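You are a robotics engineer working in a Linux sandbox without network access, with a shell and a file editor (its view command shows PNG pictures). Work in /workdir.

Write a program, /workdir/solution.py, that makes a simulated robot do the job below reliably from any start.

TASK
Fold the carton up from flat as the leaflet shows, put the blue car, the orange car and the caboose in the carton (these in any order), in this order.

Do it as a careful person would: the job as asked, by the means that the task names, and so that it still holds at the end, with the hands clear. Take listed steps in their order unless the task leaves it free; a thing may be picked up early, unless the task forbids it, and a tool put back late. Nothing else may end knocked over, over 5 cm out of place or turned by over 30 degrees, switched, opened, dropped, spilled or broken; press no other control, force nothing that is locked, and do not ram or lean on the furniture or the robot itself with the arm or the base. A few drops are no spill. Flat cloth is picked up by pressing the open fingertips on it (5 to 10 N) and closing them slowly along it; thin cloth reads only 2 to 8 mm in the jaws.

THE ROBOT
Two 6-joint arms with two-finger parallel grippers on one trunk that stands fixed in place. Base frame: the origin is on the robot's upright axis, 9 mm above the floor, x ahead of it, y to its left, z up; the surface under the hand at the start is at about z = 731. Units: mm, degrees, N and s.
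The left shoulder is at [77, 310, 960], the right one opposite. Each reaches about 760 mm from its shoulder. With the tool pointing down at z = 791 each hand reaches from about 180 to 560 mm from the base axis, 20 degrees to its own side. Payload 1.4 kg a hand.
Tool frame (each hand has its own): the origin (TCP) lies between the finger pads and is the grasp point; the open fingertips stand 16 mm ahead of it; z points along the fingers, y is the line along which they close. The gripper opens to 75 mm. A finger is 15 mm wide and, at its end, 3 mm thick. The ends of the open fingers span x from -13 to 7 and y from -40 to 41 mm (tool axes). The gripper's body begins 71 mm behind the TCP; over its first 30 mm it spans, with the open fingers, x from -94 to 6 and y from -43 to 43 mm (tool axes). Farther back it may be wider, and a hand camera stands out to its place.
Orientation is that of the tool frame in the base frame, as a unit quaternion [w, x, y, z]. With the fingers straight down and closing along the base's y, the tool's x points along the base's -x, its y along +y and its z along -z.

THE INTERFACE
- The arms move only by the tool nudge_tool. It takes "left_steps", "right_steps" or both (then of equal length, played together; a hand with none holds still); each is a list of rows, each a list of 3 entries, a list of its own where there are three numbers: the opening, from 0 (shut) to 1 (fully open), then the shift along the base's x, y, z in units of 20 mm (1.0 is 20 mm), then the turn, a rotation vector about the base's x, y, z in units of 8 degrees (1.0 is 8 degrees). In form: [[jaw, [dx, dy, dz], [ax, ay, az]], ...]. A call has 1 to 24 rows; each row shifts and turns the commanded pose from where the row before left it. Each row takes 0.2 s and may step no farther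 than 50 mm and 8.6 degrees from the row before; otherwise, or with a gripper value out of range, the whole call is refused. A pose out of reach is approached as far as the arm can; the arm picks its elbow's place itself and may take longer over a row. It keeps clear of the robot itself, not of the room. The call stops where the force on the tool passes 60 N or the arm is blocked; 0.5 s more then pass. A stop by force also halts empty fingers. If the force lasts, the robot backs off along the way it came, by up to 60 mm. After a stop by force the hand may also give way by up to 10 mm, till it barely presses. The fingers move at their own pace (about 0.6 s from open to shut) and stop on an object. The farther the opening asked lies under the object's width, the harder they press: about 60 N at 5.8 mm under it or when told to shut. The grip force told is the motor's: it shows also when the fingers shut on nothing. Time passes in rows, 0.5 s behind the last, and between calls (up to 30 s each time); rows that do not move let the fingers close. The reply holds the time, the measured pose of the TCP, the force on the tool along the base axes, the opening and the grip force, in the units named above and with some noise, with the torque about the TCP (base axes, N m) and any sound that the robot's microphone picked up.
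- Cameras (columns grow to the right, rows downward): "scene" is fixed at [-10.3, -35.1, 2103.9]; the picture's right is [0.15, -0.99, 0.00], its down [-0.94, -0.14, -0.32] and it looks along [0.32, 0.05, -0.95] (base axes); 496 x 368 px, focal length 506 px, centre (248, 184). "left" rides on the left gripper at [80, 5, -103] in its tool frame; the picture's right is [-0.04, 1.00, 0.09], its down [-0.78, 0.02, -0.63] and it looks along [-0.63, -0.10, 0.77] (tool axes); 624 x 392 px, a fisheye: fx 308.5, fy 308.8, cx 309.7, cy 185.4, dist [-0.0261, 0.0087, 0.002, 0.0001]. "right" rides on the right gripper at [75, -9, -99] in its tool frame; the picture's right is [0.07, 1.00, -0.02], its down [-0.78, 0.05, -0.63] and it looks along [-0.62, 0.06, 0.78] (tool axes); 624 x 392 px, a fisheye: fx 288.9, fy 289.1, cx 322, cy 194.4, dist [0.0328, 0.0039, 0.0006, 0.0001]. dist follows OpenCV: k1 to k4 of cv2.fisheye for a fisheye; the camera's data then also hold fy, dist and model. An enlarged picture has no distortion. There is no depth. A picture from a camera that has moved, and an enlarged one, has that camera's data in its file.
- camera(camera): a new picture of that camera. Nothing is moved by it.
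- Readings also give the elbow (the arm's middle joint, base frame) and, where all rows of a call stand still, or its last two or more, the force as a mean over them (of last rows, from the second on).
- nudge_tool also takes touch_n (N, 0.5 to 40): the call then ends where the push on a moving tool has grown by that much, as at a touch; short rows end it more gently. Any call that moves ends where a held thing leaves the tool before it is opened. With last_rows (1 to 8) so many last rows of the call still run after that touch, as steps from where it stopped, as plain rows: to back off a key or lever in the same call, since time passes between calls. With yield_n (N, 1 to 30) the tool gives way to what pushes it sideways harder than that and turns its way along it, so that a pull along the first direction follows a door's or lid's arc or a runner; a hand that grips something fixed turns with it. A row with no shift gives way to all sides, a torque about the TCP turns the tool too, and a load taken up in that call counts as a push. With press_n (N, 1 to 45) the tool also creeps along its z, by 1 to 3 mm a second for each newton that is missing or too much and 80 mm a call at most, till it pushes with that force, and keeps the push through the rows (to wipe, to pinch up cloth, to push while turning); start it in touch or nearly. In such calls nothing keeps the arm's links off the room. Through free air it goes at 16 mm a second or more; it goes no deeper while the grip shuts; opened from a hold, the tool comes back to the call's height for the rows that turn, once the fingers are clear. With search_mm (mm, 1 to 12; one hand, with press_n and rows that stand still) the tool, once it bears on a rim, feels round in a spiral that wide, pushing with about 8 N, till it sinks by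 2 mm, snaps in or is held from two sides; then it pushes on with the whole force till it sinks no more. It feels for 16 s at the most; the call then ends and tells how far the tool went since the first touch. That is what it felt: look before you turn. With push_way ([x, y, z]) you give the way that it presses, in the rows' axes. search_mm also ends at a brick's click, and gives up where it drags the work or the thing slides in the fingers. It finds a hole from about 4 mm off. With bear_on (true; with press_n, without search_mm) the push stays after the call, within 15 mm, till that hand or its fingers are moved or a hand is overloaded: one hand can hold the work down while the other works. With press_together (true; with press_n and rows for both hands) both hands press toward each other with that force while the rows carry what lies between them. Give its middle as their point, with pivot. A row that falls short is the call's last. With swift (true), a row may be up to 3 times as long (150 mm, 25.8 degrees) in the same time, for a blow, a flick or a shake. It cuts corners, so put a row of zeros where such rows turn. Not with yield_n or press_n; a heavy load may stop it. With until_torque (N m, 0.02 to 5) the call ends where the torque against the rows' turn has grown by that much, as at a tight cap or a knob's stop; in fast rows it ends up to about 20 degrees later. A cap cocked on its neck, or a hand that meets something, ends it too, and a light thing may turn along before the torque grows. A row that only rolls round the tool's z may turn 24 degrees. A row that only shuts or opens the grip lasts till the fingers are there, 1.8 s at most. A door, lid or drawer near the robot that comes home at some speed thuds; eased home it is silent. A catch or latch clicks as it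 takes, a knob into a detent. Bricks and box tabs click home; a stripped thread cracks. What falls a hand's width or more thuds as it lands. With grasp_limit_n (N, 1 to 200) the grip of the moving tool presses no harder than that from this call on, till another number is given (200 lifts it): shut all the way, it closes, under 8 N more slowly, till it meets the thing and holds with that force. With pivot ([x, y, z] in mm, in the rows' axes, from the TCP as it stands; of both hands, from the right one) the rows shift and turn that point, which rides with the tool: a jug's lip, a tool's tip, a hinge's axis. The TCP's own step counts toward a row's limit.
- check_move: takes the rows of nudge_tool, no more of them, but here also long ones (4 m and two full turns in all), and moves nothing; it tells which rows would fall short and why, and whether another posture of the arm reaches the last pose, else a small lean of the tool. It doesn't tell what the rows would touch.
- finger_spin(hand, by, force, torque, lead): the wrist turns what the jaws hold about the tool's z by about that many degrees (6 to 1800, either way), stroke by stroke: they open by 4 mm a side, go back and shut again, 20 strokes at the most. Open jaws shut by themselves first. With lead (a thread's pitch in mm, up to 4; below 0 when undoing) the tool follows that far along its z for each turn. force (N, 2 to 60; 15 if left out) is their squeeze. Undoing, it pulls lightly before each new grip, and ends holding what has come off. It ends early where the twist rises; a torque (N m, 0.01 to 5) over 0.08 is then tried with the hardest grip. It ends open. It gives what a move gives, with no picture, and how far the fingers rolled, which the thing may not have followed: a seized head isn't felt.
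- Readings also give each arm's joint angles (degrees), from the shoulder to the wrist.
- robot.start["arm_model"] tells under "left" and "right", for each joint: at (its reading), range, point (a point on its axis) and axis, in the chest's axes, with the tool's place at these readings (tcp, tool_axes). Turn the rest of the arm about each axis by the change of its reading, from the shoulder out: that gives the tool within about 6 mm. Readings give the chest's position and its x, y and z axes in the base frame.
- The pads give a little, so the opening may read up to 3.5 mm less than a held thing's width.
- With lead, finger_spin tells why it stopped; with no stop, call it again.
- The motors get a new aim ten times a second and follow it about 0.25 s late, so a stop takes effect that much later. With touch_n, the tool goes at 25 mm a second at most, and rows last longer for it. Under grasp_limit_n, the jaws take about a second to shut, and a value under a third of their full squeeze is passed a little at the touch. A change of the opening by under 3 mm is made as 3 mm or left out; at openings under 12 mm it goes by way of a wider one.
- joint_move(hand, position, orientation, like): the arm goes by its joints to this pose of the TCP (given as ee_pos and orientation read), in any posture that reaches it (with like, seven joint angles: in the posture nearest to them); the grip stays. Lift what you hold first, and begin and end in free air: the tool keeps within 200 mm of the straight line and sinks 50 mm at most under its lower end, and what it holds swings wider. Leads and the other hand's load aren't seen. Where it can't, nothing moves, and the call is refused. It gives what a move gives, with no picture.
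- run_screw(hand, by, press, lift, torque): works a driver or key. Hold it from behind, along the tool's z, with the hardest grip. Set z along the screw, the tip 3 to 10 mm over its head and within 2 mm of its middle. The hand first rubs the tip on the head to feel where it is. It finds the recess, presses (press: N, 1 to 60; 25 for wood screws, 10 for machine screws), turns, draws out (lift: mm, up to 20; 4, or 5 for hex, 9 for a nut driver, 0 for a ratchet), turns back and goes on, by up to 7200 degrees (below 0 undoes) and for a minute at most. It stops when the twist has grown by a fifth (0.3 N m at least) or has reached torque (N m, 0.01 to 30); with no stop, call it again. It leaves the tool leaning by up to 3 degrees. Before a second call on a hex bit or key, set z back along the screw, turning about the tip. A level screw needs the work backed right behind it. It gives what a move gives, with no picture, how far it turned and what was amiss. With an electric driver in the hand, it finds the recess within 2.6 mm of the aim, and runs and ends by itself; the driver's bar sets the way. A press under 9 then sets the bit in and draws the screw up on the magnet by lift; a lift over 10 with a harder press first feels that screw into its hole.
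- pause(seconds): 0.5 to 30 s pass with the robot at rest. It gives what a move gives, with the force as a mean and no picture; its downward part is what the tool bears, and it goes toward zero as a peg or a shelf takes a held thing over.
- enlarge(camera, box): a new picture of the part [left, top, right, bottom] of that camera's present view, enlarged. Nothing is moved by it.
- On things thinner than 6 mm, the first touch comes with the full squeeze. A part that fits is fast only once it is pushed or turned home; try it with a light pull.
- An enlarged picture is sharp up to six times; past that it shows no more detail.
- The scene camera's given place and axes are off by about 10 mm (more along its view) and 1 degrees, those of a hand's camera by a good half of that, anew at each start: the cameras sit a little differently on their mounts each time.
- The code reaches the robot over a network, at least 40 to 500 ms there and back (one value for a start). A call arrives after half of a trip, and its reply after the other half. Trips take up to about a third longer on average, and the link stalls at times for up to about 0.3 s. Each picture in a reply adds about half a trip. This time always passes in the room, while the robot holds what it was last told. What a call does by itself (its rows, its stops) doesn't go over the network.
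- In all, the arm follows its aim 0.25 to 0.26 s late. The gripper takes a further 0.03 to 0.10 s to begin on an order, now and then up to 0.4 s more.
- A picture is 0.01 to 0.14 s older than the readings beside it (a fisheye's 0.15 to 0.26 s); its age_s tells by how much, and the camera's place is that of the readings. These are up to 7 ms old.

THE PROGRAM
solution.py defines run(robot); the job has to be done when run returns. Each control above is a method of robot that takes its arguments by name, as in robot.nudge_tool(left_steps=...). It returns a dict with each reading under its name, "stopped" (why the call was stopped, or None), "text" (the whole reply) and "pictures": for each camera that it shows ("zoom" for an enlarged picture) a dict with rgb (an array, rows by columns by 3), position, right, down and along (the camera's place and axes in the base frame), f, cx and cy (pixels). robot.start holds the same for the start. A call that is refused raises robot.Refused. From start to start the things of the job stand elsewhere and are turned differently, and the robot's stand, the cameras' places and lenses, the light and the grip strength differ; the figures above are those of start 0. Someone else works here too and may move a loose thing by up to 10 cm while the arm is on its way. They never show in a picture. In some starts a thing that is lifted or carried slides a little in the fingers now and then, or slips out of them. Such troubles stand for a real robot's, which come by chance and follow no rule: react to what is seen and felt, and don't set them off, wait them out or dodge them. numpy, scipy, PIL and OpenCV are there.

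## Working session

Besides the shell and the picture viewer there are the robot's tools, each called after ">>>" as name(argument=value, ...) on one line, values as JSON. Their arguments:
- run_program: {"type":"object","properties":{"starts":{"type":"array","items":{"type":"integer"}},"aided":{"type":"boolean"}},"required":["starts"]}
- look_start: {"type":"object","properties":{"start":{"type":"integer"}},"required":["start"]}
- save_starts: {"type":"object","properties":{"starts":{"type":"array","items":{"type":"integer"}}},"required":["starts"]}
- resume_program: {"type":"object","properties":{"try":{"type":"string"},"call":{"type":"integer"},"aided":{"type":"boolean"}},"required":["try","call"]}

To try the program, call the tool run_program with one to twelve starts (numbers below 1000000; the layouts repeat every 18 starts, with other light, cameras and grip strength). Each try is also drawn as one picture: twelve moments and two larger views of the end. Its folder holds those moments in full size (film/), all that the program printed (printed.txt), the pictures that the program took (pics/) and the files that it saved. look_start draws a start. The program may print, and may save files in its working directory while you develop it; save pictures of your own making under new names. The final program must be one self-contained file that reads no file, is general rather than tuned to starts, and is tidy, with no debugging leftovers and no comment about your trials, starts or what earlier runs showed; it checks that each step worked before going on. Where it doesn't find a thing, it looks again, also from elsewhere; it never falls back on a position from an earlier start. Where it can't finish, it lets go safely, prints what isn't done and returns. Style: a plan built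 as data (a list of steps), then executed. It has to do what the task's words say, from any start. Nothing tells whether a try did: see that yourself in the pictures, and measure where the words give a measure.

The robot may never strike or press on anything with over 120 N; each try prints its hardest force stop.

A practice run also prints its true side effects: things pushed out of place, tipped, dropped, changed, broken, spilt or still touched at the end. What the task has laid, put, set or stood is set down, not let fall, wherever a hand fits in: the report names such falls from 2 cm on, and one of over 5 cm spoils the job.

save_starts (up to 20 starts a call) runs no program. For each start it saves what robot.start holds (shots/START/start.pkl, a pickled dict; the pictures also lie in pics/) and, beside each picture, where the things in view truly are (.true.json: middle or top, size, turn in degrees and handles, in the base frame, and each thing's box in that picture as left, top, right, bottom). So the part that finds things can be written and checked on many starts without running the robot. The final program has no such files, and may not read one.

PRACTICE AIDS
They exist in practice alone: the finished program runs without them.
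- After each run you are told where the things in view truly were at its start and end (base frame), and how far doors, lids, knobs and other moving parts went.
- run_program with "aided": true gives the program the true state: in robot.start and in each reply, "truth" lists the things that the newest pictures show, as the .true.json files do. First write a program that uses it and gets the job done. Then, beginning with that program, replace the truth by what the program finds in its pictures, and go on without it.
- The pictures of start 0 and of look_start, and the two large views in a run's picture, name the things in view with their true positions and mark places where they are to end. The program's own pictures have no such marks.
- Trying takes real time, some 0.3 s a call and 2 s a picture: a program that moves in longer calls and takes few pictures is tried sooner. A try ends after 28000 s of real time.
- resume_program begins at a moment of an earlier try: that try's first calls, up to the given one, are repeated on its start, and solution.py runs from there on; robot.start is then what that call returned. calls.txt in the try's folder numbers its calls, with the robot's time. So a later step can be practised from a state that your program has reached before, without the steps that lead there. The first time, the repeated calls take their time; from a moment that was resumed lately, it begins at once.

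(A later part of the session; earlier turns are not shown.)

```bash
cd /workdir && cat src/40_carton.py src/50_space.py src/80_job.py
```

```text
# ---------------------------------------------------------------- the carton

CARD = 3.0
WALL_HINGE, WALL_EDGE = 81.5, 142.6
EAR_HINGE = 107.3
SIDE_HINGE, TOP_HINGE, INNER_HINGE, SIDE_EDGE = 110.8, 171.9, 178.5, 236.9
WALL_HEIGHT = WALL_EDGE - WALL_HINGE
UPRIGHT = 87.0
INSIDE = vec(80, 102.7)
BOARD_HALF = vec(155, 400)
BOARD_THICKNESS = 9.0

# A panel is named by its kind and by the signs of x and y where it lies on the blank.
Panel = namedtuple("Panel", "kind x y")
FLOOR = Panel("floor", 0, 0)
WALLS = [Panel("wall", x, 0) for x in (-1, 1)]
EARS = [Panel("ear", x, y) for y in (1, -1) for x in (-1, 1)]
OUTERS = [Panel("outer", 0, y) for y in (-1, 1)]
INNERS = [Panel("inner", 0, y) for y in (1, -1)]
PANELS = [FLOOR] + WALLS + EARS + OUTERS + INNERS + [Panel("top", 0, y) for y in (1, -1)]
OUTLINES = {
    "floor": [(81.5, -110.8), (81.5, 110.8), (-81.5, 110.8), (-81.5, -110.8)],
    "wall": [(81.5, -107.3), (142.6, -107.3), (142.6, 107.3), (81.5, 107.3)],
    "ear": [(140.3, 107.3), (136.9, 159), (125, 184.3), (89, 184.3), (85, 180), (85, 107.3)],
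    "outer": [(83, 110.8), (83, 171.9), (-83, 171.9), (-83, 110.8)],
    "top": [(79.4, 171.9), (79.1, 178.5), (-79.1, 178.5), (-79.4, 171.9)],
    "inner": [(79.1, 178.5), (75.8, 236.9), (-75.8, 236.9), (-79.1, 178.5)],
}
CREASE, SLIT, CUT, SLOT = range(4)
# The edges of the panels on a quarter of the flat blank, with the card on their left.
EDGES = {
    "floor": [(SLOT, (28, 106.7), (58, 106.7)), (SLOT, (58, 101.9), (28, 101.9))],
    "wall": [(CUT, (142.6, 0), (142.6, 105)), (CREASE, (140, 107.3), (84, 107.3)), (CREASE, (81.5, 107), (81.5, 0))],
    "ear": [(CUT, (140.1, 112), (137.1, 156)), (CUT, (135.5, 162), (126.4, 181)), (CUT, (122, 184.3), (91, 184.3)),
            (SLIT, (85, 178), (85, 112))],
    "outer": [(SLIT, (83, 114), (83, 170)), (CREASE, (83, 171.9), (0, 171.9)), (CREASE, (0, 110.8), (83, 110.8))],
    "top": [(CREASE, (0, 171.9), (79, 171.9)), (CREASE, (79, 178.5), (0, 178.5))],
    "inner": [(CUT, (79.1, 180), (75.9, 234)), (CUT, (74, 236.9), (61, 236.9)), (CUT, (55, 240), (31, 240)),
              (CUT, (24, 236.9), (0, 236.9))],
}


def along(start, end, spacing):
    count = max(1, round(norm(end - start) / spacing))
    return start + np.outer((np.arange(count) + 0.5) / count, end - start)


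def rim_table():
    """Points along the edges of both faces of each panel (face 1 is the inside), as they lie on the flat blank."""
    rows = []
    for number, panel in enumerate(PANELS):
        mirrors = [[sign] if sign else [1, -1] for sign in (panel.x, panel.y, 0)]
        for (kind, *ends), x, y, face in product(EDGES[panel.kind], *mirrors):
            start, end = (vec(*corner, CARD * (face > 0)) * (x, y, 1) for corner in ends)
            rows += [(number, kind, face, point, unit(end - start) * x * y * face) for point in along(start, end, 6)]
    return np.rec.array(rows, [("panel", int), ("kind", int), ("face", int), ("point", float, 3), ("tangent", float, 3)])


RIMS = rim_table()
BLANK_RIMS = RIMS[(RIMS.kind >= CUT) & (RIMS.face > 0)]


def blank_shape():
    quarter = vec((142.6, 107.3), (136.9, 159), (125, 184.3), (79, 184.3), (75.8, 236.9))
    half = np.vstack([quarter, quarter[::-1] * (-1, 1)])
    return np.vstack([half, -half])


def hinged(outward, distance, angle):
    """Folds what lies beyond a crease upwards."""
    pivot = outward * distance + CARD / 2 * Z
    rotation = axis_turns(int(outward[0] != 0), np.radians(angle) * (outward[1] - outward[0]))
    return pose_of(pivot - rotation @ pivot, rotation)


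def panel_pose(panel, folds):
    """Takes a panel from its place on the flat blank to where the folds put it."""
    x, y = panel.x * X, panel.y * Y
    if panel.kind == "wall":
        return hinged(x, WALL_HINGE, folds[panel])
    if panel.kind == "ear":
        return panel_pose(Panel("wall", panel.x, 0), folds) @ hinged(y, EAR_HINGE, folds[panel])
    if panel.kind == "outer":
        return hinged(y, SIDE_HINGE, folds[panel])
    if panel.kind == "top":
        return panel_pose(Panel("outer", 0, panel.y), folds) @ hinged(y, TOP_HINGE, folds[Panel("inner", 0, panel.y)] / 2)
    if panel.kind == "inner":
        return panel_pose(Panel("top", 0, panel.y), folds) @ hinged(y, INNER_HINGE, folds[panel] / 2)
    return np.eye(4)


def flat_corners(panel, height=CARD / 2):
    return np.array([(x * (panel.x or 1), y * (panel.y or 1), height) for x, y in OUTLINES[panel.kind]])


def rim_points(panels, folds):
    """Points along the rims of panels, in the carton's frame."""
    rims = []
    for panel in panels:
        corners = carry(panel_pose(panel, folds), flat_corners(panel))
        rims += [along(start, end, 9) for start, end in zip(corners, corners[1:])]
    return np.vstack(rims)


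def with_ears(wall):
    return [wall] + [ear for ear in EARS if ear.x == wall.x]


def side_flap(panel):
    return [Panel("outer", 0, panel.y), Panel("inner", 0, panel.y)]


def whole_side(panel):
    return side_flap(panel) + [ear for ear in EARS if ear.y == panel.y]


def facing(panel):
    """The carton's frame turned so that x leads from this wall towards the middle."""
    return level_pose(0, 0, 0, np.degrees(np.arctan2(-panel.y, -panel.x)))


def sprung_back(angle):
    """Where a crease comes to rest after it was bent this far."""
    return max(0.0, 0.53 * angle - 2.5)


def crease_torque(angle, rest, length):
    """N mm that bend a crease of this length from its rest to the angle."""
    return 0.021 * length * (angle - max(rest, sprung_back(angle)))


# ---------------------------------------------------------------- room to move

BEAM = vec(-200, -440, 0), vec(165, 440, 861)
TRUNK = vec(-200, -190, 0), vec(70, 190, 2000)
FINGER_COUNT = 2 * len(FINGER_BALLS)
HAND_COUNT = FINGER_COUNT + len(HAND_BALLS)
HEADROOM = 65.0


class Space:
    """What is known of the things on the table, and how much room they leave the arms."""

    def __init__(self, carton, board):
        self.carton, self.board = carton, board
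        self.folds = {panel: 0.0 for panel in WALLS + EARS + OUTERS + INNERS}
        self.cars = {}
        self.random, self.restlessness = np.random.default_rng(0), 0.0

    def without(self, names):
        """The same space with these cars left out."""
        rest = copy(self)
        rest.cars = {name: car for name, car in self.cars.items() if name not in names}
        return rest

    def packed(self):
        """The names of the cars that lie within the carton's walls."""
        return [name for name, car in self.cars.items() if (np.abs(within(self.carton, car.pose[:3, 3])[:2]) < INSIDE).all()]

    def move_carton(self, pose):
        """The carton now lies at this pose, and what is in it has gone along."""
        change = pose @ np.linalg.inv(self.carton)
        self.cars.update({name: self.cars[name]._replace(pose=change @ self.cars[name].pose) for name in self.packed()})
        self.carton = pose

    def standing(self, without=()):
        """Points on the rims of the panels that have left the mat."""
        points = rim_points([panel for panel in self.folds if panel not in without], self.folds)
        return carry(self.carton, points[points[:, 2] > 20])

    def margins(self, hand, ways, card=()):
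        """The mm left before a joint's end, the robot's body, the room, each car and the card, at each waypoint."""
        jaws = [w.jaw for w in ways]
        gaps = []
        for posture in hand.postures(ways)[1:]:
            centres, radii = arm_balls(posture, jaws, hand.side)
            gaps.append(np.degrees(np.minimum(posture - JOINT_LOW, JOINT_HIGH - posture)) * (3, 3, 1, 3, 3, 3))
            gaps += [box_distance(centres, *box) - radii for box in (BEAM, TRUNK)]
        for side in (1, -1):
            gaps.append((norm(centres - SHOULDER * (1, side, 1)) - radii - 75)[:, :HAND_COUNT + 2])
        gaps = [gap - hand.wariness for gap in gaps]
        x, y, z = np.moveaxis(within(self.board, centres), -1, 0)
        leaflet = np.maximum(np.maximum((178 - x) * cos(30) + z * sin(30), z - 285), np.abs(y) - 270)
        gaps += [leaflet - radii, 545 - np.abs(y) - radii, (z - radii - 5)[:, FINGER_COUNT:]]
        for car in self.cars.values():
            gaps.append(box_distance(within(car.pose, centres), -car.size / 2, car.size / 2) - radii)
        if len(card):
            nearest = cdist(centres[:, :HAND_COUNT].reshape(-1, 3), card).min(1)
            gaps.append(nearest.reshape(len(ways), -1) - radii[:HAND_COUNT])
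        return np.array([gap.min(1) for gap in gaps])

    def rank(self, options, card=(), enough=15.0):
        """The options that have room, best first: their cost grows as the room gets tight."""
        ranked = []
        for hand in {option.hand for option in options}:
            own = [option for option in options if option.hand is hand]
            margins = self.margins(hand, [w for option in own for w in option.ways], card).min(0)
            least = np.minimum.reduceat(margins, np.cumsum([0] + [len(option.ways) for option in own[:-1]]))
            extras = 40 * np.maximum(0, 1 - least / enough)**2 + self.random.uniform(0, self.restlessness, len(own))
            ranked += [option._replace(cost=option.cost + extra) for option, extra, room in zip(own, extras, least) if room > 0]
        return sorted(ranked, key=lambda option: option.cost)

    def raised(self, hand, low):
        """Waypoints at travelling height over the given one, drawn aside as far as the reach needs; best first."""
        top = max([self.board[2, 3] + 60, *self.standing()[:, 2]])
        rise = max(0.0, top + HEADROOM + 30 * bool(hand.load) - low.pose[2, 3])
        inward = unit((SHOULDER * (1, hand.side, 1) - low.pose[:3, 3]) * (1, 1, 0))
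        options = []
        for pull, away, tip in product((0, 20, -20, 45, -45, 80, 120), (0, 50), (0, 10, 20, 35)):
            shift = rise * Z + pull * inward + away * hand.side * Y
            pose = nudged(low.pose, np.r_[shift, tip * np.cross(Z, inward)])
            options.append(Option(abs(pull) / 2 + away / 6 + tip, hand, [Way(pose, low.jaw)]))
        return [option.ways[0] for option in self.rank(options)]


# One way of doing a thing: what speaks against it, who does it, its waypoints, and what else was chosen.
Option = namedtuple("Option", "cost hand ways choice", defaults=[None])


def cost_of(option):
    return option.cost


def best(options):
    if not options:
        raise NoRoom("the hands have no room for it")
    return min(options, key=cost_of)


def swept(hand, ways):
    """Balls that fill the arm at these waypoints, where it is commanded to be and where it is."""
    centres, radii = arm_balls(np.vstack(hand.postures(ways)[1:]), [w.jaw for w in ways] * 2, hand.side)
    return centres.reshape(2, -1, 3), np.tile(radii + hand.wariness / 2, len(ways))


def ball_gaps(first, second):
    """The room to spare between each ball of one arm and the other arm."""
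    return np.min([(cdist(a, b) - second[1]).min(1) for a, b in zip(first[0], second[0])], 0) - first[1] - 12


def gap_between(first, second):
    return ball_gaps(first, second).min()


def joint_path(hand, first, last):
    """Waypoints along the straight line between two postures."""
    ends = hand.solve([first, last])[0]
    count = int(np.degrees(np.abs(ends[1] - ends[0]).max()) / 12) + 2
    return [Way(hand.true_pose(joints), last.jaw) for joints in np.linspace(*ends, count)[1:-1]] + [last]


def line_path(first, last):
    count = int(norm(last.pose[:3, 3] - first.pose[:3, 3]) / 35) + 2
    return [Way(pose, last.jaw) for pose in poses_between(first.pose, last.pose, count)[1:]]


class Mover:
    """Takes the hands from place to place through free air."""

    def __init__(self, rig, space):
        self.rig, self.space = rig, space

    def route(self, hand, goal, other=None):
        """A free way to the goal, past the other hand if that is to stay; None if there is none."""
        space, ends = self.space, [hand.here, goal]
        card, balls = space.standing(), other and swept(other, [other.here])
        tightest = np.minimum(2, space.margins(hand, ends).min(1) - 2)
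        closest = other and min(0, gap_between(swept(hand, ends), balls) - 2)

        def free(path, high):
            if (space.margins(hand, path).min(1) < tightest).any() or len(card) and space.margins(hand, high, card)[-1].min() < -3:
                return False
            return not other or gap_between(swept(hand, path), balls) > closest and self.rig.allows(hand, path)

        direct = line_path(hand.here, goal)
        short = len(direct) < 3 and norm(change_between(hand.pose, goal.pose)[3:]) < 45
        if (short or hand.load) and free(direct, direct):
            return direct
        detours = [[]] + [[Way(pose_of(vec(x, hand.side * y, 960), downward()), goal.jaw)]
                          for y, x in product((120, 220, 320), (360, 300))]
        starts, stops = (space.raised(hand, end) or [end] for end in ends)
        for stride, detour in product((1, 7), detours):
            for start, stop in product(starts[::stride][:2], stops[::stride][:2]):
                corners = [start, *detour, stop]
                across = [w for pair in zip(corners, corners[1:]) for w in joint_path(hand, *pair)]
                path = line_path(hand.here, start) + across + line_path(stop, goal)
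                if free(path, across):
                    return path
        return None

    def withdraw(self, hand, balls=None):
        """Takes the hand back to its own side, clear of the given balls; tells whether there was a way."""
        rests = [Option(abs(y - 340) / 10 + abs(x - 290) / 10, hand, [Way(pose_of(vec(x, hand.side * y, 950), downward()), hand.jaw)])
                 for x, y in product((230, 290, 340), range(180, 501, 40))]
        clear = [rest for rest in self.space.rank(rests) if balls is None or gap_between(swept(hand, rest.ways), balls) > 10]
        for rest in clear[::3]:
            if path := self.route(hand, rest.ways[0], self.rig.other(hand)):
                self.rig.move(hand, *path)
                return True
        return False

    def travel(self, hand, ways, other_stays=False):
        """Goes to the first waypoint, with the other hand clear of the way there and of those that follow."""
        other = self.rig.other(hand)
        for _ in range(4):
            clear = other_stays or gap_between(swept(hand, ways), swept(other, [other.here])) > 5
            if clear and (path := self.route(hand, ways[0], other)):
                return self.rig.move(hand, *path)
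            needed = swept(hand, ways + (self.route(hand, ways[0]) or []))
            if not (not other_stays and self.withdraw(other, needed) or self.withdraw(hand)):
                break
        raise Trouble("no free way for the %s hand" % hand.name)

    def back_off(self):
        """Both hands stop pressing, let go and rise clear of the work."""
        low = [hand for hand in self.rig.hands if hand.pose[2, 3] < self.space.board[2, 3] + 110]
        for rise, opening in ((5, 0), (0, 16), (80, 0)):
            for hand in low:
                jaw = min(hand.width + opening, FULL_JAW) if opening else hand.jaw
                with suppress(Trouble):
                    self.rig.move(hand, *[shifted(hand.here, rise * Z)._replace(jaw=jaw)] * 2, step=15)

# ---------------------------------------------------------------- the job

# A step treats each of its parts in any order. Progress tells how far a part is (1 is done),
# prospects how hard it would be where the carton lies, and act has one go at it.
Step = namedtuple("Step", "text parts progress prospects act urgency", defaults=[lambda part: 0])
MOST_GOES, MOST_SETBACKS = 70, 5


class Job:
    """Holds the plan, and works through it with a look at the work after each go."""

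    def __init__(self, robot):
        self.rig, self.space = Rig(robot), Space(TABLE_MIDDLE, TABLE_MIDDLE)
        self.mover = Mover(self.rig, self.space)
        self.eyes = Eyes(self.rig, self.space, self.mover)
        self.folder = folder = Folder(self.rig, self.space, self.mover, self.eyes)
        self.packer = packer = Packer(self.rig, self.space, self.mover, self.eyes, folder)
        self.done, self.setbacks = set(), Counter()
        self.plan = [
            Step("raise the front and the back wall", WALLS, self.wall_up, folder.moves.wall_raisings, folder.raise_wall),
            Step("fold the four ears in", EARS, self.ear_in, folder.moves.ear_sweeps, folder.tuck_ear),
            Step("raise the side walls", OUTERS, self.side_up, folder.moves.side_sweeps, folder.raise_side),
            Step("roll the side walls over till their tabs click", INNERS, self.side_locked, folder.moves.lockings, folder.lock_side),
            Step("put the cars in the carton", list(MODELS), self.car_packed, packer.prospects, packer.pack, packer.urgency),
        ]

    def has_rolled_side(self):
        return any(self.space.folds[inner] > ROLLED for inner in INNERS)

    def wall_up(self, wall):
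        return self.space.folds[wall] / 50 + self.has_rolled_side()

    def ear_in(self, ear):
        return self.space.folds[ear] / (74 - 4 * self.setbacks[ear]) + self.has_rolled_side()

    def side_up(self, outer):
        return max(self.space.folds[panel] for panel in side_flap(outer)) / 18

    def side_locked(self, inner):
        seated = inner in self.folder.clicked or self.folder.wipes[inner] > 2
        return (self.space.folds[inner] > ROLLED) * (1 if seated else 0.5)

    def car_packed(self, name):
        gently = name in self.packer.set_down or self.setbacks[name] > 2
        return (name in self.space.packed()) * (1 if gently else 0.05)

    def open_parts(self, step):
        """The parts that aren't done; one that was done has to fall back clearly to be taken up again."""
        for part in step.parts:
            if step.progress(part) >= 1:
                self.done.add(part)
            elif step.progress(part) < 0.75:
                self.done.discard(part)
        return [part for part in step.parts if part not in self.done]

    def have_a_go(self, step, parts):
        """Treats the easiest of the parts, after sliding the carton to a better place if it is hard to get at."""
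        moves, self.space.restlessness = self.folder.moves, 0
        efforts = {part: moves.effort(step.prospects, part) for part in parts}
        part = min(parts, key=lambda part: min(efforts[part], 90) + 50 * self.setbacks[part] - 95 * step.urgency(part))
        before, effort = step.progress(part), efforts[part] + 10 * self.setbacks[part]
        DBG5(self, part, efforts)
        try:
            if effort > EASY and (haul := moves.better_place(step.prospects, part, effort)):
                self.folder.shift_carton(haul)
                self.eyes.look_over()
            self.space.restlessness = 12 * self.setbacks[part]
            step.act(part)
        except Trouble as trouble:
            print("While trying to %s: %s" % (step.text, trouble))
            self.mover.back_off()
        self.space.restlessness = 0
        self.eyes.look_over()
        self.setbacks[part] += step.progress(part) < min(1, before + 0.08)

    def execute(self):
        for _ in range(MOST_GOES):
            step = next(filter(self.open_parts, self.plan), None)
            parts = step and [part for part in self.open_parts(step) if self.setbacks[part] < MOST_SETBACKS]
            if not parts:
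                return
            self.have_a_go(step, parts)

    def finish(self):
        """Takes the hands away and tells what isn't done."""
        self.mover.back_off()
        for hand in self.rig.hands:
            with suppress(Trouble):
                self.mover.withdraw(hand)
        for step in filter(self.open_parts, self.plan):
            print("Not done: %s (%d of %d left)" % (step.text, len(self.open_parts(step)), len(step.parts)))


def run(robot):
    job = Job(robot)
    try:
        job.eyes.survey()
        job.execute()
    except Trouble as trouble:
        print("Can't go on: %s" % trouble)
    job.finish()
```

```bash
cd /workdir && cat src/60_eyes.py src/47_cars.py
```

```text
# ---------------------------------------------------------------- looking

TABLE_MIDDLE = level_pose(400, 50, 750, 0)
FINGERTIPS = vec((6.8, 39.8, 15.7), (6.8, -39.8, 15.7))
# A camera's pose in the frame of the flat blank, as fitted to one of its pictures.
Sighting = namedtuple("Sighting", "view pose covariance")


def sight_blank(view, guess, span, yaws):
    """The sighting of the flat blank in a picture, in a list that is empty if it doesn't show."""
    image = 0.4 * (blurred(view.paleness(), 0.7) - greenness(view))
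    carton, _ = match_outline([view], [image], guess, blank_shape(), span, yaws, 5)
    reaches = (4, 3, 2) if view.bulge is None else (14, 10, 6, 3, 2)
    pose, covariance, share = fit_camera(view, BLANK_RIMS.point, BLANK_RIMS.tangent, np.linalg.inv(carton) @ view.pose, reaches)
    return [Sighting(view, pose, covariance)] if share > (0.5 if view.bulge is None else 0.75) else []


class Eyes:
    """Finds the things, and learns from the flat blank how far each arm's readings are off."""

    def __init__(self, rig, space, mover):
        self.rig, self.space, self.mover = rig, space, mover
        self.lenses = {hand: rig.hand_view(hand) for hand in rig.hands}
        self.folds_seen = dict(space.folds)
        self.in_doubt = False

    def viewpoints(self, hand, targets, distances=(220, 340), aside=-np.inf):
        """Poses, at least so far to the hand's own side, from which its camera sees much of the target points."""
        lens, options = self.lenses[hand], []
        for _ in range(500 if aside < 0 else 2500):
            yaw, ahead, left, distance, right, up = self.space.random.uniform(
                (-100, -25, -25, distances[0], -0.6, -0.1), (100, 35, 25, distances[1], 0.6, 0.5))
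            pose = pose_of(np.zeros(3), downward(yaw, ahead, left))
            pose[:3, 3] = targets.mean(0) - carry(pose @ lens.mount, distance * unit(vec(right, -up, 1)))
            camera = pose @ lens.mount
            if pose[2, 3] < self.space.board[2, 3] + 70 or hand.side * (pose[1, 3] - targets[:, 1].mean()) < aside:
                continue
            lines = np.linspace(targets, camera[:3, 3], 8)
            free = (box_distance(lines, *BEAM) > -10).all(0)
            share = (lens.shows(lens.project(targets, camera)) & free).mean()
            steepness = unit(camera[:3, 3] - targets.mean(0))[2]
            options.append(Option(100 * (1 - share) + 60 * (1 - steepness), hand, [Way(pose, FULL_JAW)], share))
        ranked = self.space.rank(options, self.space.standing(), enough=50)
        if not ranked:
            raise Trouble("the %s hand has no place to look from" % hand.name)
        return ranked

    def go_to_best(self, options, extra_costs):
        """Takes a hand to the best of these viewpoints to which there is a way."""
        for k in np.argsort(extra_costs + list(map(cost_of, options)))[:4]:
            with suppress(Trouble):
                return self.mover.travel(options[k].hand, options[k].ways)

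    def go_apart(self, options, taken, axes):
        """Goes to a viewpoint that is near at hand but, along the axes, far from those taken; gives the camera's place."""
        hand, poses = options[0].hand, np.array([option.ways[0].pose for option in options])
        mount = self.lenses[hand].mount
        apart = sum(np.minimum(norm(((poses @ mount)[:, :3, 3] - other) @ axes), 130) for other in taken)
        self.go_to_best(options, 8 * norm(inverse(poses, hand.side) - hand.joints) - apart / 7)
        return (hand.pose @ mount)[:3, 3]

    def steady_view(self, hand):
        self.rig.move(hand, *[hand.goal] * 3)
        return self.rig.hand_view(hand)

    def look_round(self, hand, targets, distances, shunned=(), axes=np.eye(3)):
        """Two pictures of the target points, from places that lie apart along the axes."""
        options, taken, views = self.viewpoints(hand, targets, distances)[:120], list(shunned), []
        for _ in range(2):
            taken.append(self.go_apart(options, taken, axes))
            views.append(self.steady_view(hand))
        return views

    def find_board(self, views):
        plain = carry(self.space.carton, np.array(list(product(range(-100, 101, 20), range(-140, 141, 20), [CARD]))))
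        for view in views:
            view.take_white(plain)
        mat, images = vec((1, 1), (-1, 1), (-1, -1), (1, -1)) * (BOARD_HALF - 5), list(map(greenness, views))
        rough, _ = match_outline(views, images, self.space.carton, mat, 110, np.arange(-30, 31, 1.5), 5)
        self.space.board, _ = match_outline(views, images, rough, mat, 30, np.arange(-2, 2.1, 0.4), 2.5)

    def calibrate(self, sightings):
        """Fits the blank's place and both arms' errors to the sightings of each hand."""
        tips = {}
        for hand, own in sightings.items():
            if len(own) > 1:
                views = [sighting.view for sighting in own]
                tips[hand] = find_fingertips(views, views[0].project(FINGERTIPS, views[0].mount))

        def misses(values):
            to_blank, result = np.linalg.inv(level_pose(*values[:4])), []
            for hand, errors in zip(self.rig.hands, np.split(values[4:], 2)):
                result.append((errors - Hand.USUAL_ERRORS) / Hand.ERROR_SPREAD)
                for view, pose, covariance in sightings[hand]:
                    spread = np.linalg.cholesky(covariance + np.diag([0.6] * 3 + [0.15] * 3)**2)
                    result.append(np.linalg.solve(spread, change_between(pose, to_blank @ hand.camera_pose(view, errors))))
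                if tips.get(hand) is not None:
                    seen = view.project(FINGERTIPS, nudged(view.mount, errors[Hand.MOUNT]))
                    result.append(2 * (seen - tips[hand]).ravel())
            return np.concatenate(result)

        place = np.r_[self.space.carton[:3, 3], yaw_of(self.space.carton)]
        values = least_squares(misses, np.r_[place, self.rig.left.errors, self.rig.right.errors]).x
        self.space.carton = level_pose(*values[:4])
        self.rig.left.errors, self.rig.right.errors = np.split(values[4:], 2)

    def gather_sightings(self, hand, count, span, yaws):
        """Looks at the flat blank in postures as unlike each other as can be."""
        options = self.viewpoints(hand, carry(self.space.carton, BLANK_RIMS.point[::5]))[:60]
        postures = hand.solve([option.ways[0] for option in options])[0]
        visited, found = [hand.joints], []
        while len(found) < count and len(visited) < 9:
            self.go_to_best(options, -60 * cdist(postures, visited, w=(3, 3, 3, 2, 2, 0.5)).min(1))
            visited.append(hand.joints)
            found += sight_blank(self.steady_view(hand), self.space.carton, span, yaws)
        return found

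    def take_stock(self, sightings, overhead):
        """Sets the blank's and the board's place, the arms' errors and the cameras' colour casts."""
        self.calibrate(sightings)
        every = sum(sightings.values(), overhead)
        for sighting in every:
            sighting.view.pose = self.space.carton @ sighting.pose
        if every:
            self.find_board([sighting.view for sighting in every])
        for hand, own in sightings.items():
            hand.cast = np.median([sighting.view.cast for sighting in own] or [PLAIN_CAST], 0)

    def survey(self):
        """Finds the flat blank, the board and the cars."""
        space, anywhere, nearby = self.space, (230, range(-48, 49, 3)), (130, range(-21, 22, 3))
        overhead = sight_blank(self.rig.scene_view(), TABLE_MIDDLE, *anywhere)
        for view, pose, _ in overhead:
            seen = view.told @ np.linalg.inv(pose)
            space.carton = level_pose(*seen[:2, 3], TABLE_MIDDLE[2, 3], yaw_of(seen))
        sightings = {hand: sight_blank(view, TABLE_MIDDLE, *anywhere) for hand, view in self.lenses.items()}
        self.take_stock(sightings, overhead)
        for search in (nearby, anywhere):
            for hand, own in sightings.items():
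                if len(own) < 4:
                    own += self.gather_sightings(hand, 6 - len(own), *search)
            self.take_stock(sightings, overhead)
            if min(map(len, sightings.values())) >= 4:
                return self.find_cars(list(MODELS))
        raise Trouble("the flat carton can't be made out")

    def find_cars(self, names):
        """Searches both ends of the board, and then its middle and the table round it, till the cars are found."""
        space, views = self.space, []
        for name in names:
            space.cars.pop(name, None)
        for xs, ys in (((-140, 170), (240, 470)), ((-160, 170), (0, 240)), ((-220, 0), (150, 520)), ((0, 240), (150, 520))):
            for hand in self.rig.hands:
                if missing := [name for name in names if name not in space.cars]:
                    area = vec(*product(np.linspace(*xs, 6), hand.side * np.linspace(*ys, 5), [25]))
                    views += self.look_round(hand, carry(space.board, area), (270, 380))
                    space.cars.update({name: car for name in missing if (car := CarSearch(name, views, space).find())})

    def locate_car(self, name):
        """Measures a car from close by; if it isn't where it was last seen, searches for it first."""
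        space = self.space
        for search in (name not in space.cars, True):
            if search:
                self.find_cars([name])
            if car := space.cars.get(name):
                hand = self.rig.left if car.pose[1, 3] > 0 else self.rig.right
                views = self.look_round(hand, footprint(car), (200, 280), [car.pose[:3, 3]], car.pose[:3, 1:2])
                if car := CarSearch(name, views, space).find():
                    space.cars[name] = car
                    return car
        raise Trouble("the %s can't be found" % name)

    def apparent_car(self, hand, name):
        """Where a car lies for the hand that hovers over it."""
        car = CarSearch(name, [self.steady_view(hand)], self.space).follow(self.space.cars[name])
        if not car or norm(car.pose[:3, 3] - self.space.cars[name].pose[:3, 3]) > 11:
            raise Trouble("the %s isn't where it was" % name)
        return car

    def step_back(self):
        """Each hand goes to its own side of the carton; gives what their cameras then see."""
        space, taken = self.space, []
        targets = carry(space.carton, rim_points(space.folds, space.folds)[::4])
        for hand in self.rig.hands:
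            taken.append(self.go_apart(self.viewpoints(hand, targets, (250, 350), 120)[:120], taken, space.carton[:3, :1]))
        return [self.rig.hand_view(self.rig.left), self.steady_view(self.rig.right)]

    def inspect(self):
        """Finds where the carton lies and how far each crease is folded; gives the pictures that show it."""
        space, views, shade = self.space, [], 0.1 * bool(self.space.packed())
        for enough in (0.82 - shade, 0.7 - shade, 0.55):
            views = views[-2:] + self.step_back()
            matches = []
            for wide, folds in product((False, True), (space.folds, self.folds_seen)):
                matches.append(Match([past_cars(view, space.cars.values()) for view in views], space.carton, folds))
                matches[-1].measure(wide)
                match = max(matches, key=Match.evidence)
                if match.share() + shade > (0.89 if len(matches) == 1 else 0.75):
                    break
            DBG4(match, len(matches))
            if match.share() > enough:
                space.move_carton(match.carton)
                space.folds, self.folds_seen = match.folds, dict(match.folds)
                for view, picture in zip(views, match.pictures):
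                    view.pose = picture.view.pose
                return views
        raise Trouble("the carton can't be made out")

    def look_over(self):
        """Measures the carton, and looks for any car that the same pictures miss at its place."""
        space, views = self.space, self.inspect()
        for name, car in list(space.cars.items()):
            seen, inside = CarSearch(name, views, space).follow(car), name in space.packed()
            if not seen:
                with suppress(Trouble):
                    seen = self.locate_car(name)
            if inside:
                space.cars[name] = seen or car

    def apparent_carton(self, hand, held):
        """Where the carton lies for this hand, now that it is close: that takes out the errors of this posture."""
        match = Match([past_cars(self.steady_view(hand), self.space.cars.values())], self.space.carton, self.space.folds)
        match.refine((12, 8, 4, 2), 2)
        DBG2(match, hand)
        self.in_doubt = match.share() < 0.5 and not held and not self.in_doubt
        if self.in_doubt:
            raise Trouble("the carton isn't where it was")
        if match.share() < 0.65:
            return self.space.carton
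        return hand.pose @ np.linalg.inv(nudged(hand.pose, match.slips[0])) @ match.carton


# ---------------------------------------------------------------- the cars

# The overall size, the lengths of roof and body, the height of the eaves, and the width of the walkway on the roof.
Model = namedtuple("Model", "size roof body eaves walkway")
MODELS = {
    "blue car": Model(vec(152, 36, 46), 143, 143, 43, 6),
    "orange car": Model(vec(152, 36, 48), 143, 143, 45, 6),
    "caboose": Model(vec(137, 36, 50), 131, 108, 38, 0),
}
UNDERFRAME = 11.0
NEARBY = vec(0, -1, 1, -2, 2)
# A level box round a car, x along its length; roll is 0 on its wheels and 90 or -90 on its side.
Car = namedtuple("Car", "pose size roll", defaults=[0])


def beside(car, points):
    """How far points lie outside a car, as seen from above."""
    return box_distance(within(car.pose, points)[..., :2], -car.size[:2] / 2, car.size[:2] / 2)


def footprint(car):
    """Points that fill a car's outline, at half its height."""
    return carry(car.pose, vec(*product(np.linspace(-0.5, 0.5, 9), np.linspace(-0.5, 0.5, 5), [0])) * car.size)


def past_cars(view, cars):
    """The same picture with these cars, and the one in its hand, marked as hiding what lies behind them."""
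    masked, load = copy(view), view.hand.load
    masked.hidden = view.hidden.copy()
    for car in [*cars] + ([load._replace(pose=view.hand.pose @ load.pose)] if load else []):
        corners = carry(car.pose, vec(*product((-0.5, 0.5), repeat=3)) * car.size)
        if (within(view.pose, corners)[:, 2] > 10).all():
            masked.hide(corners, 1)
    return masked


def ramp(values, none, full):
    return np.clip((values - none) / (full - none), 0, 1)


def car_paints(view, name, card):
    """How well each pixel suits the car's own colour and its grey roof (from -1 to 1), and whether it is in view.

    Shaded card is as grey as a roof, so grey tells little within the outline of the card points.
    """
    outside = copy(view)
    outside.hidden = 0 * view.hidden
    outside.hide(card, 0)
    red, green, blue = np.moveaxis(np.log(blurred(view.rgb, 0.8) + 6) - view.cast, -1, 0)
    redder, bluer = red - green, blue - green
    colour = {
        "blue car": ramp(bluer, 0.15, 0.3) * ramp(redder, -0.05, -0.2),
        "orange car": ramp(redder, 0.28, 0.4) * ramp(bluer, -0.6, -0.78),
        "caboose": ramp(redder, 0.4, 0.6) * ramp(redder + bluer, 0.1, 0.3)}[name]
    neutral = ramp(np.hypot(redder - 0.02, bluer + 0.05), 0.17, 0.09)
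    grey = neutral * ramp(green, -0.3, -0.5) * ramp(green, -2.1, -1.7) * (1 - 0.6 * outside.hidden)
    foreign = (1 - cv2.dilate(colour, np.ones((5, 5)))) * (1 - neutral) * ramp(np.max([red, green, blue], 0), -1.8, -1.3)
    return np.array([colour - 0.7 * foreign - 0.2 * neutral, 0.8 * grey - foreign - 0.2, np.ones_like(grey)]) * view.open()


def car_skin(model):
    """Points on a car's roof, sides and ends, their normals times their weights, and which of them are grey."""
    half, skin = model.size[1] / 2 - 0.7, []
    heights, across = np.linspace(UNDERFRAME + 2.5, model.eaves - 2.5, 5), np.linspace(2.5 - half, half - 2.5, 7)
    for x, y in product(np.linspace(3 - model.roof / 2, model.roof / 2 - 3, 20), across):
        walkway = abs(y) < model.walkway / 2
        skin.append((x, y, model.eaves + 1.5, 0, 0, 3 if walkway else 1, not walkway))
    for sign, z in product((1, -1), heights):
        skin += [(x, sign * half, z, 0, sign, 0, 0) for x in np.linspace(3 - model.body / 2, model.body / 2 - 3, 20)]
        skin += [(sign * model.body / 2, y, z, sign, 0, 0, 0) for y in across]
    skin = np.array(skin, float)
    return skin[:, :3] - model.size * Z / 2, skin[:, 3:6], skin[:, 6].astype(int)


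class CarSearch:
    """Looks for one car in a set of pictures. A guess is x and y on the board, yaw, roll and scale."""

    def __init__(self, name, views, space):
        self.model, self.space = MODELS[name], space
        self.views = [past_cars(view, space.without([name]).cars.values()) for view in views]
        self.paints = [car_paints(view, name, carry(space.carton, rim_points(PANELS, space.folds))) for view in self.views]
        self.skin = car_skin(self.model)

    def boxes(self, guesses):
        """The poses and sizes of the guessed cars, each borne by what lies under its two trucks."""
        space, sizes = self.space, np.where(guesses[:, 3:4] == 0, self.model.size, self.model.size[[0, 2, 1]]) * guesses[:, 4:]
        feet, turns = guesses[:, :3] * (1, 1, 0), axis_turns(2, np.radians(guesses[:, 2]))
        off_board = np.mean([(np.abs(feet + end * turns[..., 0])[:, :2] > BOARD_HALF).any(1) for end in (-50, 50)], 0)
        in_carton = (np.abs(within(space.carton, carry(space.board, feet))[:, :2]) < INSIDE).all(1)
        heights = np.where(in_carton, CARD, -BOARD_THICKNESS * off_board) + sizes[:, 2] / 2
        return space.board @ pose_of(feet + np.outer(heights, Z), turns), sizes

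    def car_at(self, guess):
        (pose,), (size,) = self.boxes(guess[None])
        return Car(pose, size, guess[3])

    def scores(self, guesses, thin=1):
        """For each guess, the evidence for it, how much of the car's own colour shows, and how much of the car is in view."""
        points, normals, grey = (values[::thin] for values in self.skin)
        poses = self.boxes(guesses)[0]
        turns = (poses[:, :3, :3] @ axis_turns(0, np.radians(guesses[:, 3]))).transpose(0, 2, 1)
        scales, sums = guesses[:, None, 4:], 0
        points, normals = scales * points @ turns + poses[:, None, :3, 3], scales**2 * normals @ turns
        for view, paints in zip(self.views, self.paints):
            sight, cells = view.pose[:3, 3] - points, view.cells(points)
            weights = np.maximum((sight * normals).sum(-1), 0) * view.focal[0] / (sight**2).sum(-1)
            fits = paints[(grey, *cells)]
            sums += (weights * [fits, np.maximum(fits, 0) * (1 - grey), paints[2][cells]]).sum(-1)
        return sums

    def best_near(self, guess, *steps, thin=1):
        changes = vec(*product(*steps))
        changes = changes[abs(guess[4] + changes[:, 4] - 1) < 0.11]
        scores = self.scores(guess + changes, thin)[0] - norm(changes) / 10 / thin
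        return scores.max(), guess + changes[scores.argmax()]

    def hot_spots(self):
        """The places on and around the board over which the pictures show most of the car's colour."""
        places = np.stack(np.meshgrid(np.arange(-230, 291, 5), np.arange(-560, 561, 5), [30]), -1)[:, :, 0]
        points = carry(self.space.board, places)
        heat = blurred(sum(np.maximum(paints[0], 0)[view.cells(points)] for view, paints in zip(self.views, self.paints)), 4)
        least = max(heat.max() / 4, 0.01)
        for _ in range(4):
            if heat.max() > least:
                spot = places.reshape(-1, 3)[heat.argmax()]
                heat[norm(places - spot) < 80] = 0
                yield spot[:2]

    def find(self):
        coarse, found = range(-48, 49, 8), []
        for spot, roll in product(self.hot_spots(), (0, 90, -90)):
            _, guess = self.best_near(vec(*spot, 90, roll, 1), coarse, coarse, range(-90, 90, 10), [0], [0], thin=4)
            for steps in np.outer((6, 3, 1.5, 0.8), NEARBY):
                score, guess = self.best_near(guess, steps, steps, steps, [0], [0] if self.model.walkway else steps[:3] / 100)
            if score > 20 and self.scores(guess[None])[1] > 4:
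                found.append((score - 8 * (roll != 0), guess))
        return self.car_at(max(found, key=first_of)[1]) if found else None

    def follow(self, car):
        """The car as it now shows near its last place; None if that place is in view and the car has left it."""
        place = np.linalg.inv(self.space.board) @ car.pose
        guess = vec(*place[:2, 3], yaw_of(place), car.roll, np.clip(car.size[0] / self.model.size[0], 0.9, 1.1))
        due = self.scores(guess[None])[2, 0]
        if due < 60:
            return car
        for steps in np.outer((4, 1.5, 0.6), NEARBY):
            score, guess = self.best_near(guess, steps, steps, steps, [0], [0])
        DBG3(self, score, due, self.car_at(guess), car)
        return self.car_at(guess) if score > 0.05 * due else None
```

```bash
cd /workdir && cat dev/dbg.py dev/t1.py tools/dry.py tmp/j.py tools/brief.sh tools/sub.py tools/mkstate.py tmp/a.py
```

```text
import pickle,time,zlib
np.set_printoptions(suppress=True,precision=1,linewidth=200)
class Spy:
    def __init__(s,r): s.r=r; s.start=r.start; s.Refused=r.Refused; s.T={}; s.n=0; s.note(r.start); s.seen=set(); s.pics=[]; s.t=0
    def note(s,r):
        for t in r.get('truth',[]): s.T[t['name']]=t
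        s.t=r.get('time_s',0) or getattr(s,'t',0)
    def __getattr__(s,k):
        def f(**kw):
            r=getattr(s.r,k)(**kw); s.note(r); s.n+=1
            if k=='nudge_tool':
                for l in r['text'].split('\n'):
                    if not l.startswith(('time_s','stops so far','left_','right_','chest','left joints allow','right joints allow','hardest')): print('  !',s.n,l[:170])
            if k in('camera','enlarge') and 'space' in G:
                rig,space=G['rig'],G['space']
                pickle.dump(dict(n=s.n,cam=kw['camera'],pic=list(r['pictures'].values())[0],T=s.T,shift=G['shift'],hands=[(h.errors,h.reading,h.width,h.jaw) for h in rig.hands],casts=[h.cast for h in rig.hands],cars={k:tuple(v) for k,v in space.cars.items()},loads=[h.load and tuple(h.load) for h in rig.hands],
                    carton=space.carton,board=space.board,folds={tuple(k):v for k,v in space.folds.items()},tag=G.get('tag')),open('view_%03d.pkl'%s.n,'wb'))
            return r
        return f
G={}
def tpose(t,top=0): return level_pose(*t['centre'][:2],t['foot_top_z'][top],t['yaw']+90)
def tfolds(T=None):
    T=T or G['spy'].T; g=lambda n:T.get('carton '+n,{}).get('now',0); S={1:'left ',-1:'right '}; F={-1:'front ',1:'back '}
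    f={p:g(F[p.x]+'wall') for p in WALLS}; f.update({p:g(S[p.y]+F[p.x]+'ear') for p in EARS}); f.update({p:g(S[p.y]+'outer wall') for p in OUTERS})
    f.update({p:g(S[p.y]+'wall top')+g(S[p.y]+'inner wall') for p in INNERS}); return f
def angles():
    T=G['spy'].T; c=T.get('carton')
    now={''.join(w[0] for w in n.split()[1:]):round(t['now']) for n,t in sorted(T.items()) if n.startswith('carton') and 'now' in t}
    if c: now['c']=(*map(int,c['centre']),int(c['yaw']))
    ang=' '.join('%s=%s'%(k,v) for k,v in now.items() if v!=G.get('now',{}).get(k,0)); G['now']=now
    return ang
_P=print
def print(*a): open('log.txt','a').write(' '.join(map(str,a))+'\n')
def DBG(tag,hand,frame,inner,goal=None):
    R=frame[:3,:3].T@hand.pose[:3,:3]
    p=within(frame,carry(hand.pose,pad(R,hand.width,inner)))
    if goal is not None: p=frame[:3,:3].T@(hand.pose[:3,3]-goal.pose[:3,3])
    if 'hook' in G and tag[0]=='w': G['hook']()
    print(G['spy'].n,tag,hand.name[0],p,'w%.0f g%.0f'%(hand.width,hand.squeeze),'F',(frame[:3,:3].T@hand.force).round().astype(int),'H%.0f'%G['rig'].other(hand).force[2],angles())
def SPLIT(w,n=0): k=G.get('split',99) if not n or G.get('split',99)==99 else n; return [(a,min(len(w),a+k)) for a in range(0,len(w),k)]
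def zoom(rig,P,mm=150):
    v=G['scene']; u=v.project(P); h=mm*v.focal[0]/norm(P-v.pose[:3,3])
    rig.robot.enlarge(camera='scene',box=[max(0,u[0]-h*1.35),max(0,u[1]-h),min(496,u[0]+h*1.35),min(368,u[1]+h)])
def tcars(space):
    T=G['spy'].T; d=G['shift']
    for n in('blue car','orange car','caboose'):
        if n in T: space.cars[n]=Car(d@level_pose(*T[n]['centre'],T[n]['yaw']),vec(*T[n]['size']))
def tcarton(space):
    p=G['shift']@tpose(G['spy'].T['carton']); p[2,3]=space.carton[2,3]; space.carton=p
def save(job):
    rig,space=job.rig,job.space
    pickle.dump(dict(n=G['spy'].n,T=G['spy'].T,hands=[(h.errors,h.command,h.jaw) for h in rig.hands],casts=[h.cast for h in rig.hands],cars={k:tuple(v) for k,v in space.cars.items()},
      clicked=[tuple(p) for p in job.folder.clicked],set_down=job.packer.set_down,carton=space.carton,board=space.board,folds={tuple(k):v for k,v in space.folds.items()},shift=G['shift']),open('state_%d.pkl'%G['spy'].n,'wb'))
def carerr(n,c,rel=None):
    t=G['spy'].T.get(n)
    if not t or 'shift' not in G: return n[:2]+'?'
    tp=G['shift']@level_pose(*t['centre'],t['yaw'])
    if rel is not None: tp=rel@tp
    return '%s[%s y%d r%d L%+d]'%(n[:2],I(within(tp,c.pose[:3,3])),(yaw_of(c.pose)-yaw_of(tp)+90)%180-90,c.roll,c.size[0]-t['size'][0])
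def boot(robot,state=None):
    G['spy']=spy=Spy(robot); job=Job(spy); rig,space,eyes=job.rig,job.space,job.eyes; G['t0']=time.time(); G['job']=job
    lo,lc,fc=eyes.look_over,eyes.locate_car,eyes.find_cars
    def look():
        G['tag']='look'; lo(); G['tag']=None; save(job); tf=tfolds(); t=ttrue(); angles()
        print(spy.n,'t%.0f r%.0f c%.0f'%(spy.t,time.time()-G['t0'],time.process_time()),'LOOK',I(tf.values()),'err',I([space.folds[k]-tf[k] for k in tf]),'|',I(change_between(t,space.carton)[[0,1,5]]),
          *['%s(%s t%d)%s'%(n[:2],I(within(tpose(spy.T['carton']),vec(*spy.T[n]['centre']))),spy.T[n]['tilt'],carerr(n,space.cars[n],space.carton@np.linalg.inv(t))[2:]) for n in space.packed()])
    def locate(n):
        tag=G.get('tag'); G['tag']='car'; lc(n); G['tag']=tag; print(spy.n,'located',carerr(n,space.cars[n]))
    def find(ns):
        if 'shift' not in G:
            d=change_between(tpose(spy.T['carton']),space.carton); G['shift']=space.carton@np.linalg.inv(tpose(spy.T['carton'])); G['rig'],G['space']=rig,space
            print('carton',d,'board',change_between(tpose(spy.T['stock box kit board'],1),space.board)-d)
        tag=G.get('tag'); G['tag']='cars'; fc(ns); G['tag']=tag; print(spy.n,'found',*[carerr(n,c) for n,c in space.cars.items()])
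    eyes.look_over,eyes.locate_car,eyes.find_cars=look,locate,find
    if state:
        s=pickle.loads(state); spy.T={**s['T'],**spy.T}; spy.n+=s['n']; space.carton,space.board,G['shift']=s['carton'],s['board'],s['shift']; space.folds={Panel(*k):v for k,v in s['folds'].items()}
        eyes.folds_seen=dict(space.folds); G['rig'],G['space']=rig,space
        for h,v in zip(rig.hands,s['hands']): h.errors,h.command,h.jaw=v; h.goal=h.here
        if 'casts' in s:
            for h,c in zip(rig.hands,s['casts']): h.cast=c
            space.cars={k:Car(*v) for k,v in s['cars'].items()}; job.folder.clicked={Panel(*p) for p in s['clicked']}; job.packer.set_down=s['set_down']
        else:
            tcars(space); job.folder.clicked={p for p in INNERS if space.folds[p]>ROLLED}
            for h in rig.hands:
                v=eyes.lenses[h]; v.pose=h.camera_pose(v); v.take_white(carry(space.carton,vec(*product(range(-50,51,10),range(-70,71,10),[CARD])))); h.cast=v.cast
    else:
        eyes.survey(); save(job)
    return job
def I(v): return ' '.join('%d'%round(x) for x in v)
def ttrue():
    p=G['shift']@tpose(G['spy'].T['carton']); p[2,3]=G['space'].carton[2,3]; return p
def DBG2(m,hand):
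    tip=hand.pose[:3,3]; print(G['spy'].n,'hover %s sh%.2f'%(hand.name[0],m.share()),within(m.carton,tip+m.slips[0][:3])-within(G['space'].carton,tip),m.slips[0][3:])
def DBG3(cs,score,due,new,old):
    n=[k for k,m in MODELS.items() if m is cs.model][0]
    if G.get('tag')!='look' or score<.35*due: print(G['spy'].n,'follow',carerr(n,new),'%.2f of %.0f'%(score/due,due),I(within(old.pose,new.pose[:3,3])))
def DBG4(m,k):
    if k>1 or m.share()<.85: print(G['spy'].n,'match %d sh%.2f'%(k,m.share()))
def DBG5(job,part,efforts):
    print('==',part if isinstance(part,str) else ' '.join(map(str,part)),'%.0f'%efforts[part],'sb%d'%job.setbacks[part])
    if sum(job.setbacks.values())>G.get('most',4): raise Trouble('dev stop')
    G['split']=G.get('splits',{}).get(getattr(part,'kind',0),99)
def run(robot):
    job=boot(robot,globals().get("STATE"))
    try:
        if "STATE" in globals(): job.eyes.look_over()
        job.execute()
    except Trouble as e: print("CAN'T",e)
    job.finish(); print('END',G['spy'].n,G['spy'].t)
# planner without the simulator: hands go exactly where they are told
import glob
exec(open('tools/env.py').read())
def DBG(*a): pass
def SPLIT(w,n=0): return [(0,len(w))]
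LOG=[]
def DBG5(job,part,efforts): LOG.append((part[:2] if isinstance(part,str) else part.kind[0]+''.join('-0+'[k+1] for k in part[1:]))+' %.0f'%efforts[part])
def _play(self,paths,*a,**k):
    for h,w in paths.items():
        h.joints=h.solve([w[-1]])[0][0]; h.reading=h.command=forward(h.joints,h.side)[0]; h.jaw=w[-1].jaw; h.goal=w[-1]
        h.width=36 if k.get('grasp_limit_n')==CAR_GRIP or h.load else max(h.jaw,h.jaw+15 if h.jaw==47 else 0)
    self.clicks+=2*(k.get('grasp_limit_n')==20)
Rig.play=_play; Rig.allows=lambda *a:True
Eyes.apparent_carton=lambda s,h,held:s.space.carton
Eyes.apparent_car=lambda s,h,n:s.space.cars[n]
Eyes.locate_car=Eyes.look_over=lambda *a:None
_sc=Folder.shift_carton
def sc(s,h): _sc(s,h); c=s.space.carton; LOG.append('MOVED %d %d %d'%(*c[:2,3],yaw_of(c)))
Folder.shift_carton=sc
def dry(s,state=None):
    job=Job(Fake(start(s))); T=truth(s); space=job.space; space.carton,space.board=tpose(T['carton']),tpose(T['stock box kit board'],1)
    for n in MODELS:
        if n in T: space.cars[n]=Car(level_pose(*T[n]['centre'],T[n]['yaw']),vec(*T[n]['size']),90*(T[n]['tilt']>45))
    if state:
        st=pickle.load(open(state,'rb')); space.folds={Panel(*k):v for k,v in st['folds'].items()}
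    return job
exec(open('tools/dry.py').read())
job=dry(0,'runs/063_start13/state_419.pkl'); sp=job.space; m=job.folder.moves; sp.cars={}
for x,y,a in ((400,0,0),(400,100,0),(400,163,0),(440,100,0),(440,163,10),(360,163,-15),(400,200,15),(360,60,20)):
    sp.carton=level_pose(x,y,740,a); sp.board=sp.carton; o=[]
    for inner in INNERS:
        try: w=m.rolls(inner)[0]
        except NoRoom: o.append('noroll'); continue
        t=time.time(); c=m.chock(inner,w.hand,w.ways[-1]); F=sp.carton@facing(inner)
        o.append('%s %.0f y%.0f -> %s %.1fs'%(w.hand.name[0],w.cost,within(F,w.ways[-1].pose[:3,3])[1],c and ('%.0f'%c.cost,I(within(F,c.ways[-1].pose[:3,3])),I(100*F[:3,:3].T@c.ways[-1].pose[:3,2])),time.time()-t))
    print(x,y,a,o,flush=True)
#!/bin/bash
for r in "$@"; do echo "# $r"; grep -E "^==|LOOK|While|CAN|Not done|END|!|match|^carton|found" runs/$r/log.txt | cut -c1-${W:-150} | sed 's/ LOOK//; s/ 0 0 0 0 0 0 0 0 0 0 / 0 /' | awk '/^==/{printf "%s ",$0; next}{print}'; done
def sub(f,a,b,n=1):
    import glob
    f=glob.glob('/workdir/src/%s*.py'%f)[0] if isinstance(f,int) else f
    s=open(f).read(); assert s.count(a)>=1,(f,a); assert n!=1 or s.count(a)==1,('many',a); open(f,'w').write(s.replace(a,b))
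def cut(f,a,b,new):
    import glob
    f=glob.glob('/workdir/src/%s*.py'%f)[0] if isinstance(f,int) else f
    s=open(f).read(); i=s.index(a); j=s.index(b,i+1) if b else len(s); open(f,'w').write(s[:i]+new+s[j:])
import sys,glob,os
p=sys.argv[1]
if not p.endswith('.pkl'):
    fs=glob.glob('runs/%s*/state_*.pkl'%p); n=lambda f:int(f.split('_')[-1][:-4]); lim=int(sys.argv[2]) if len(sys.argv)>2 else 1e9
    p=max([f for f in fs if n(f)<=lim],key=n); print(p)
d=open(p,'rb').read(); open('dev/state.py','w').write('STATE=%r\n'%d)
exec(open('tools/dry.py').read())
_print=print
def print(*a,**k): LOG.append(' '.join(map(str,a))[-40:])
box='box' in sys.argv
for a in [a for a in sys.argv[1:] if a!='box']:
    s,*d=map(int,a.split(',')); job=dry(s,'runs/058_start8/state_438.pkl' if box else None); space=job.space; t=time.time(); LOG.clear()
    if box: job.folder.clicked=set(INNERS)
    if d: space.carton=space.board@level_pose(d[0],d[1],0,d[2])
    c=space.carton; job.execute(); job.finish()
    _print(a,c[:2,3].round(),round(yaw_of(c)),len(space.cars),'|'.join(LOG),[round(within(space.carton,c.pose[:3,3])[0]) for c in space.cars.values()],'%.0fs'%(time.time()-t),flush=True)
```

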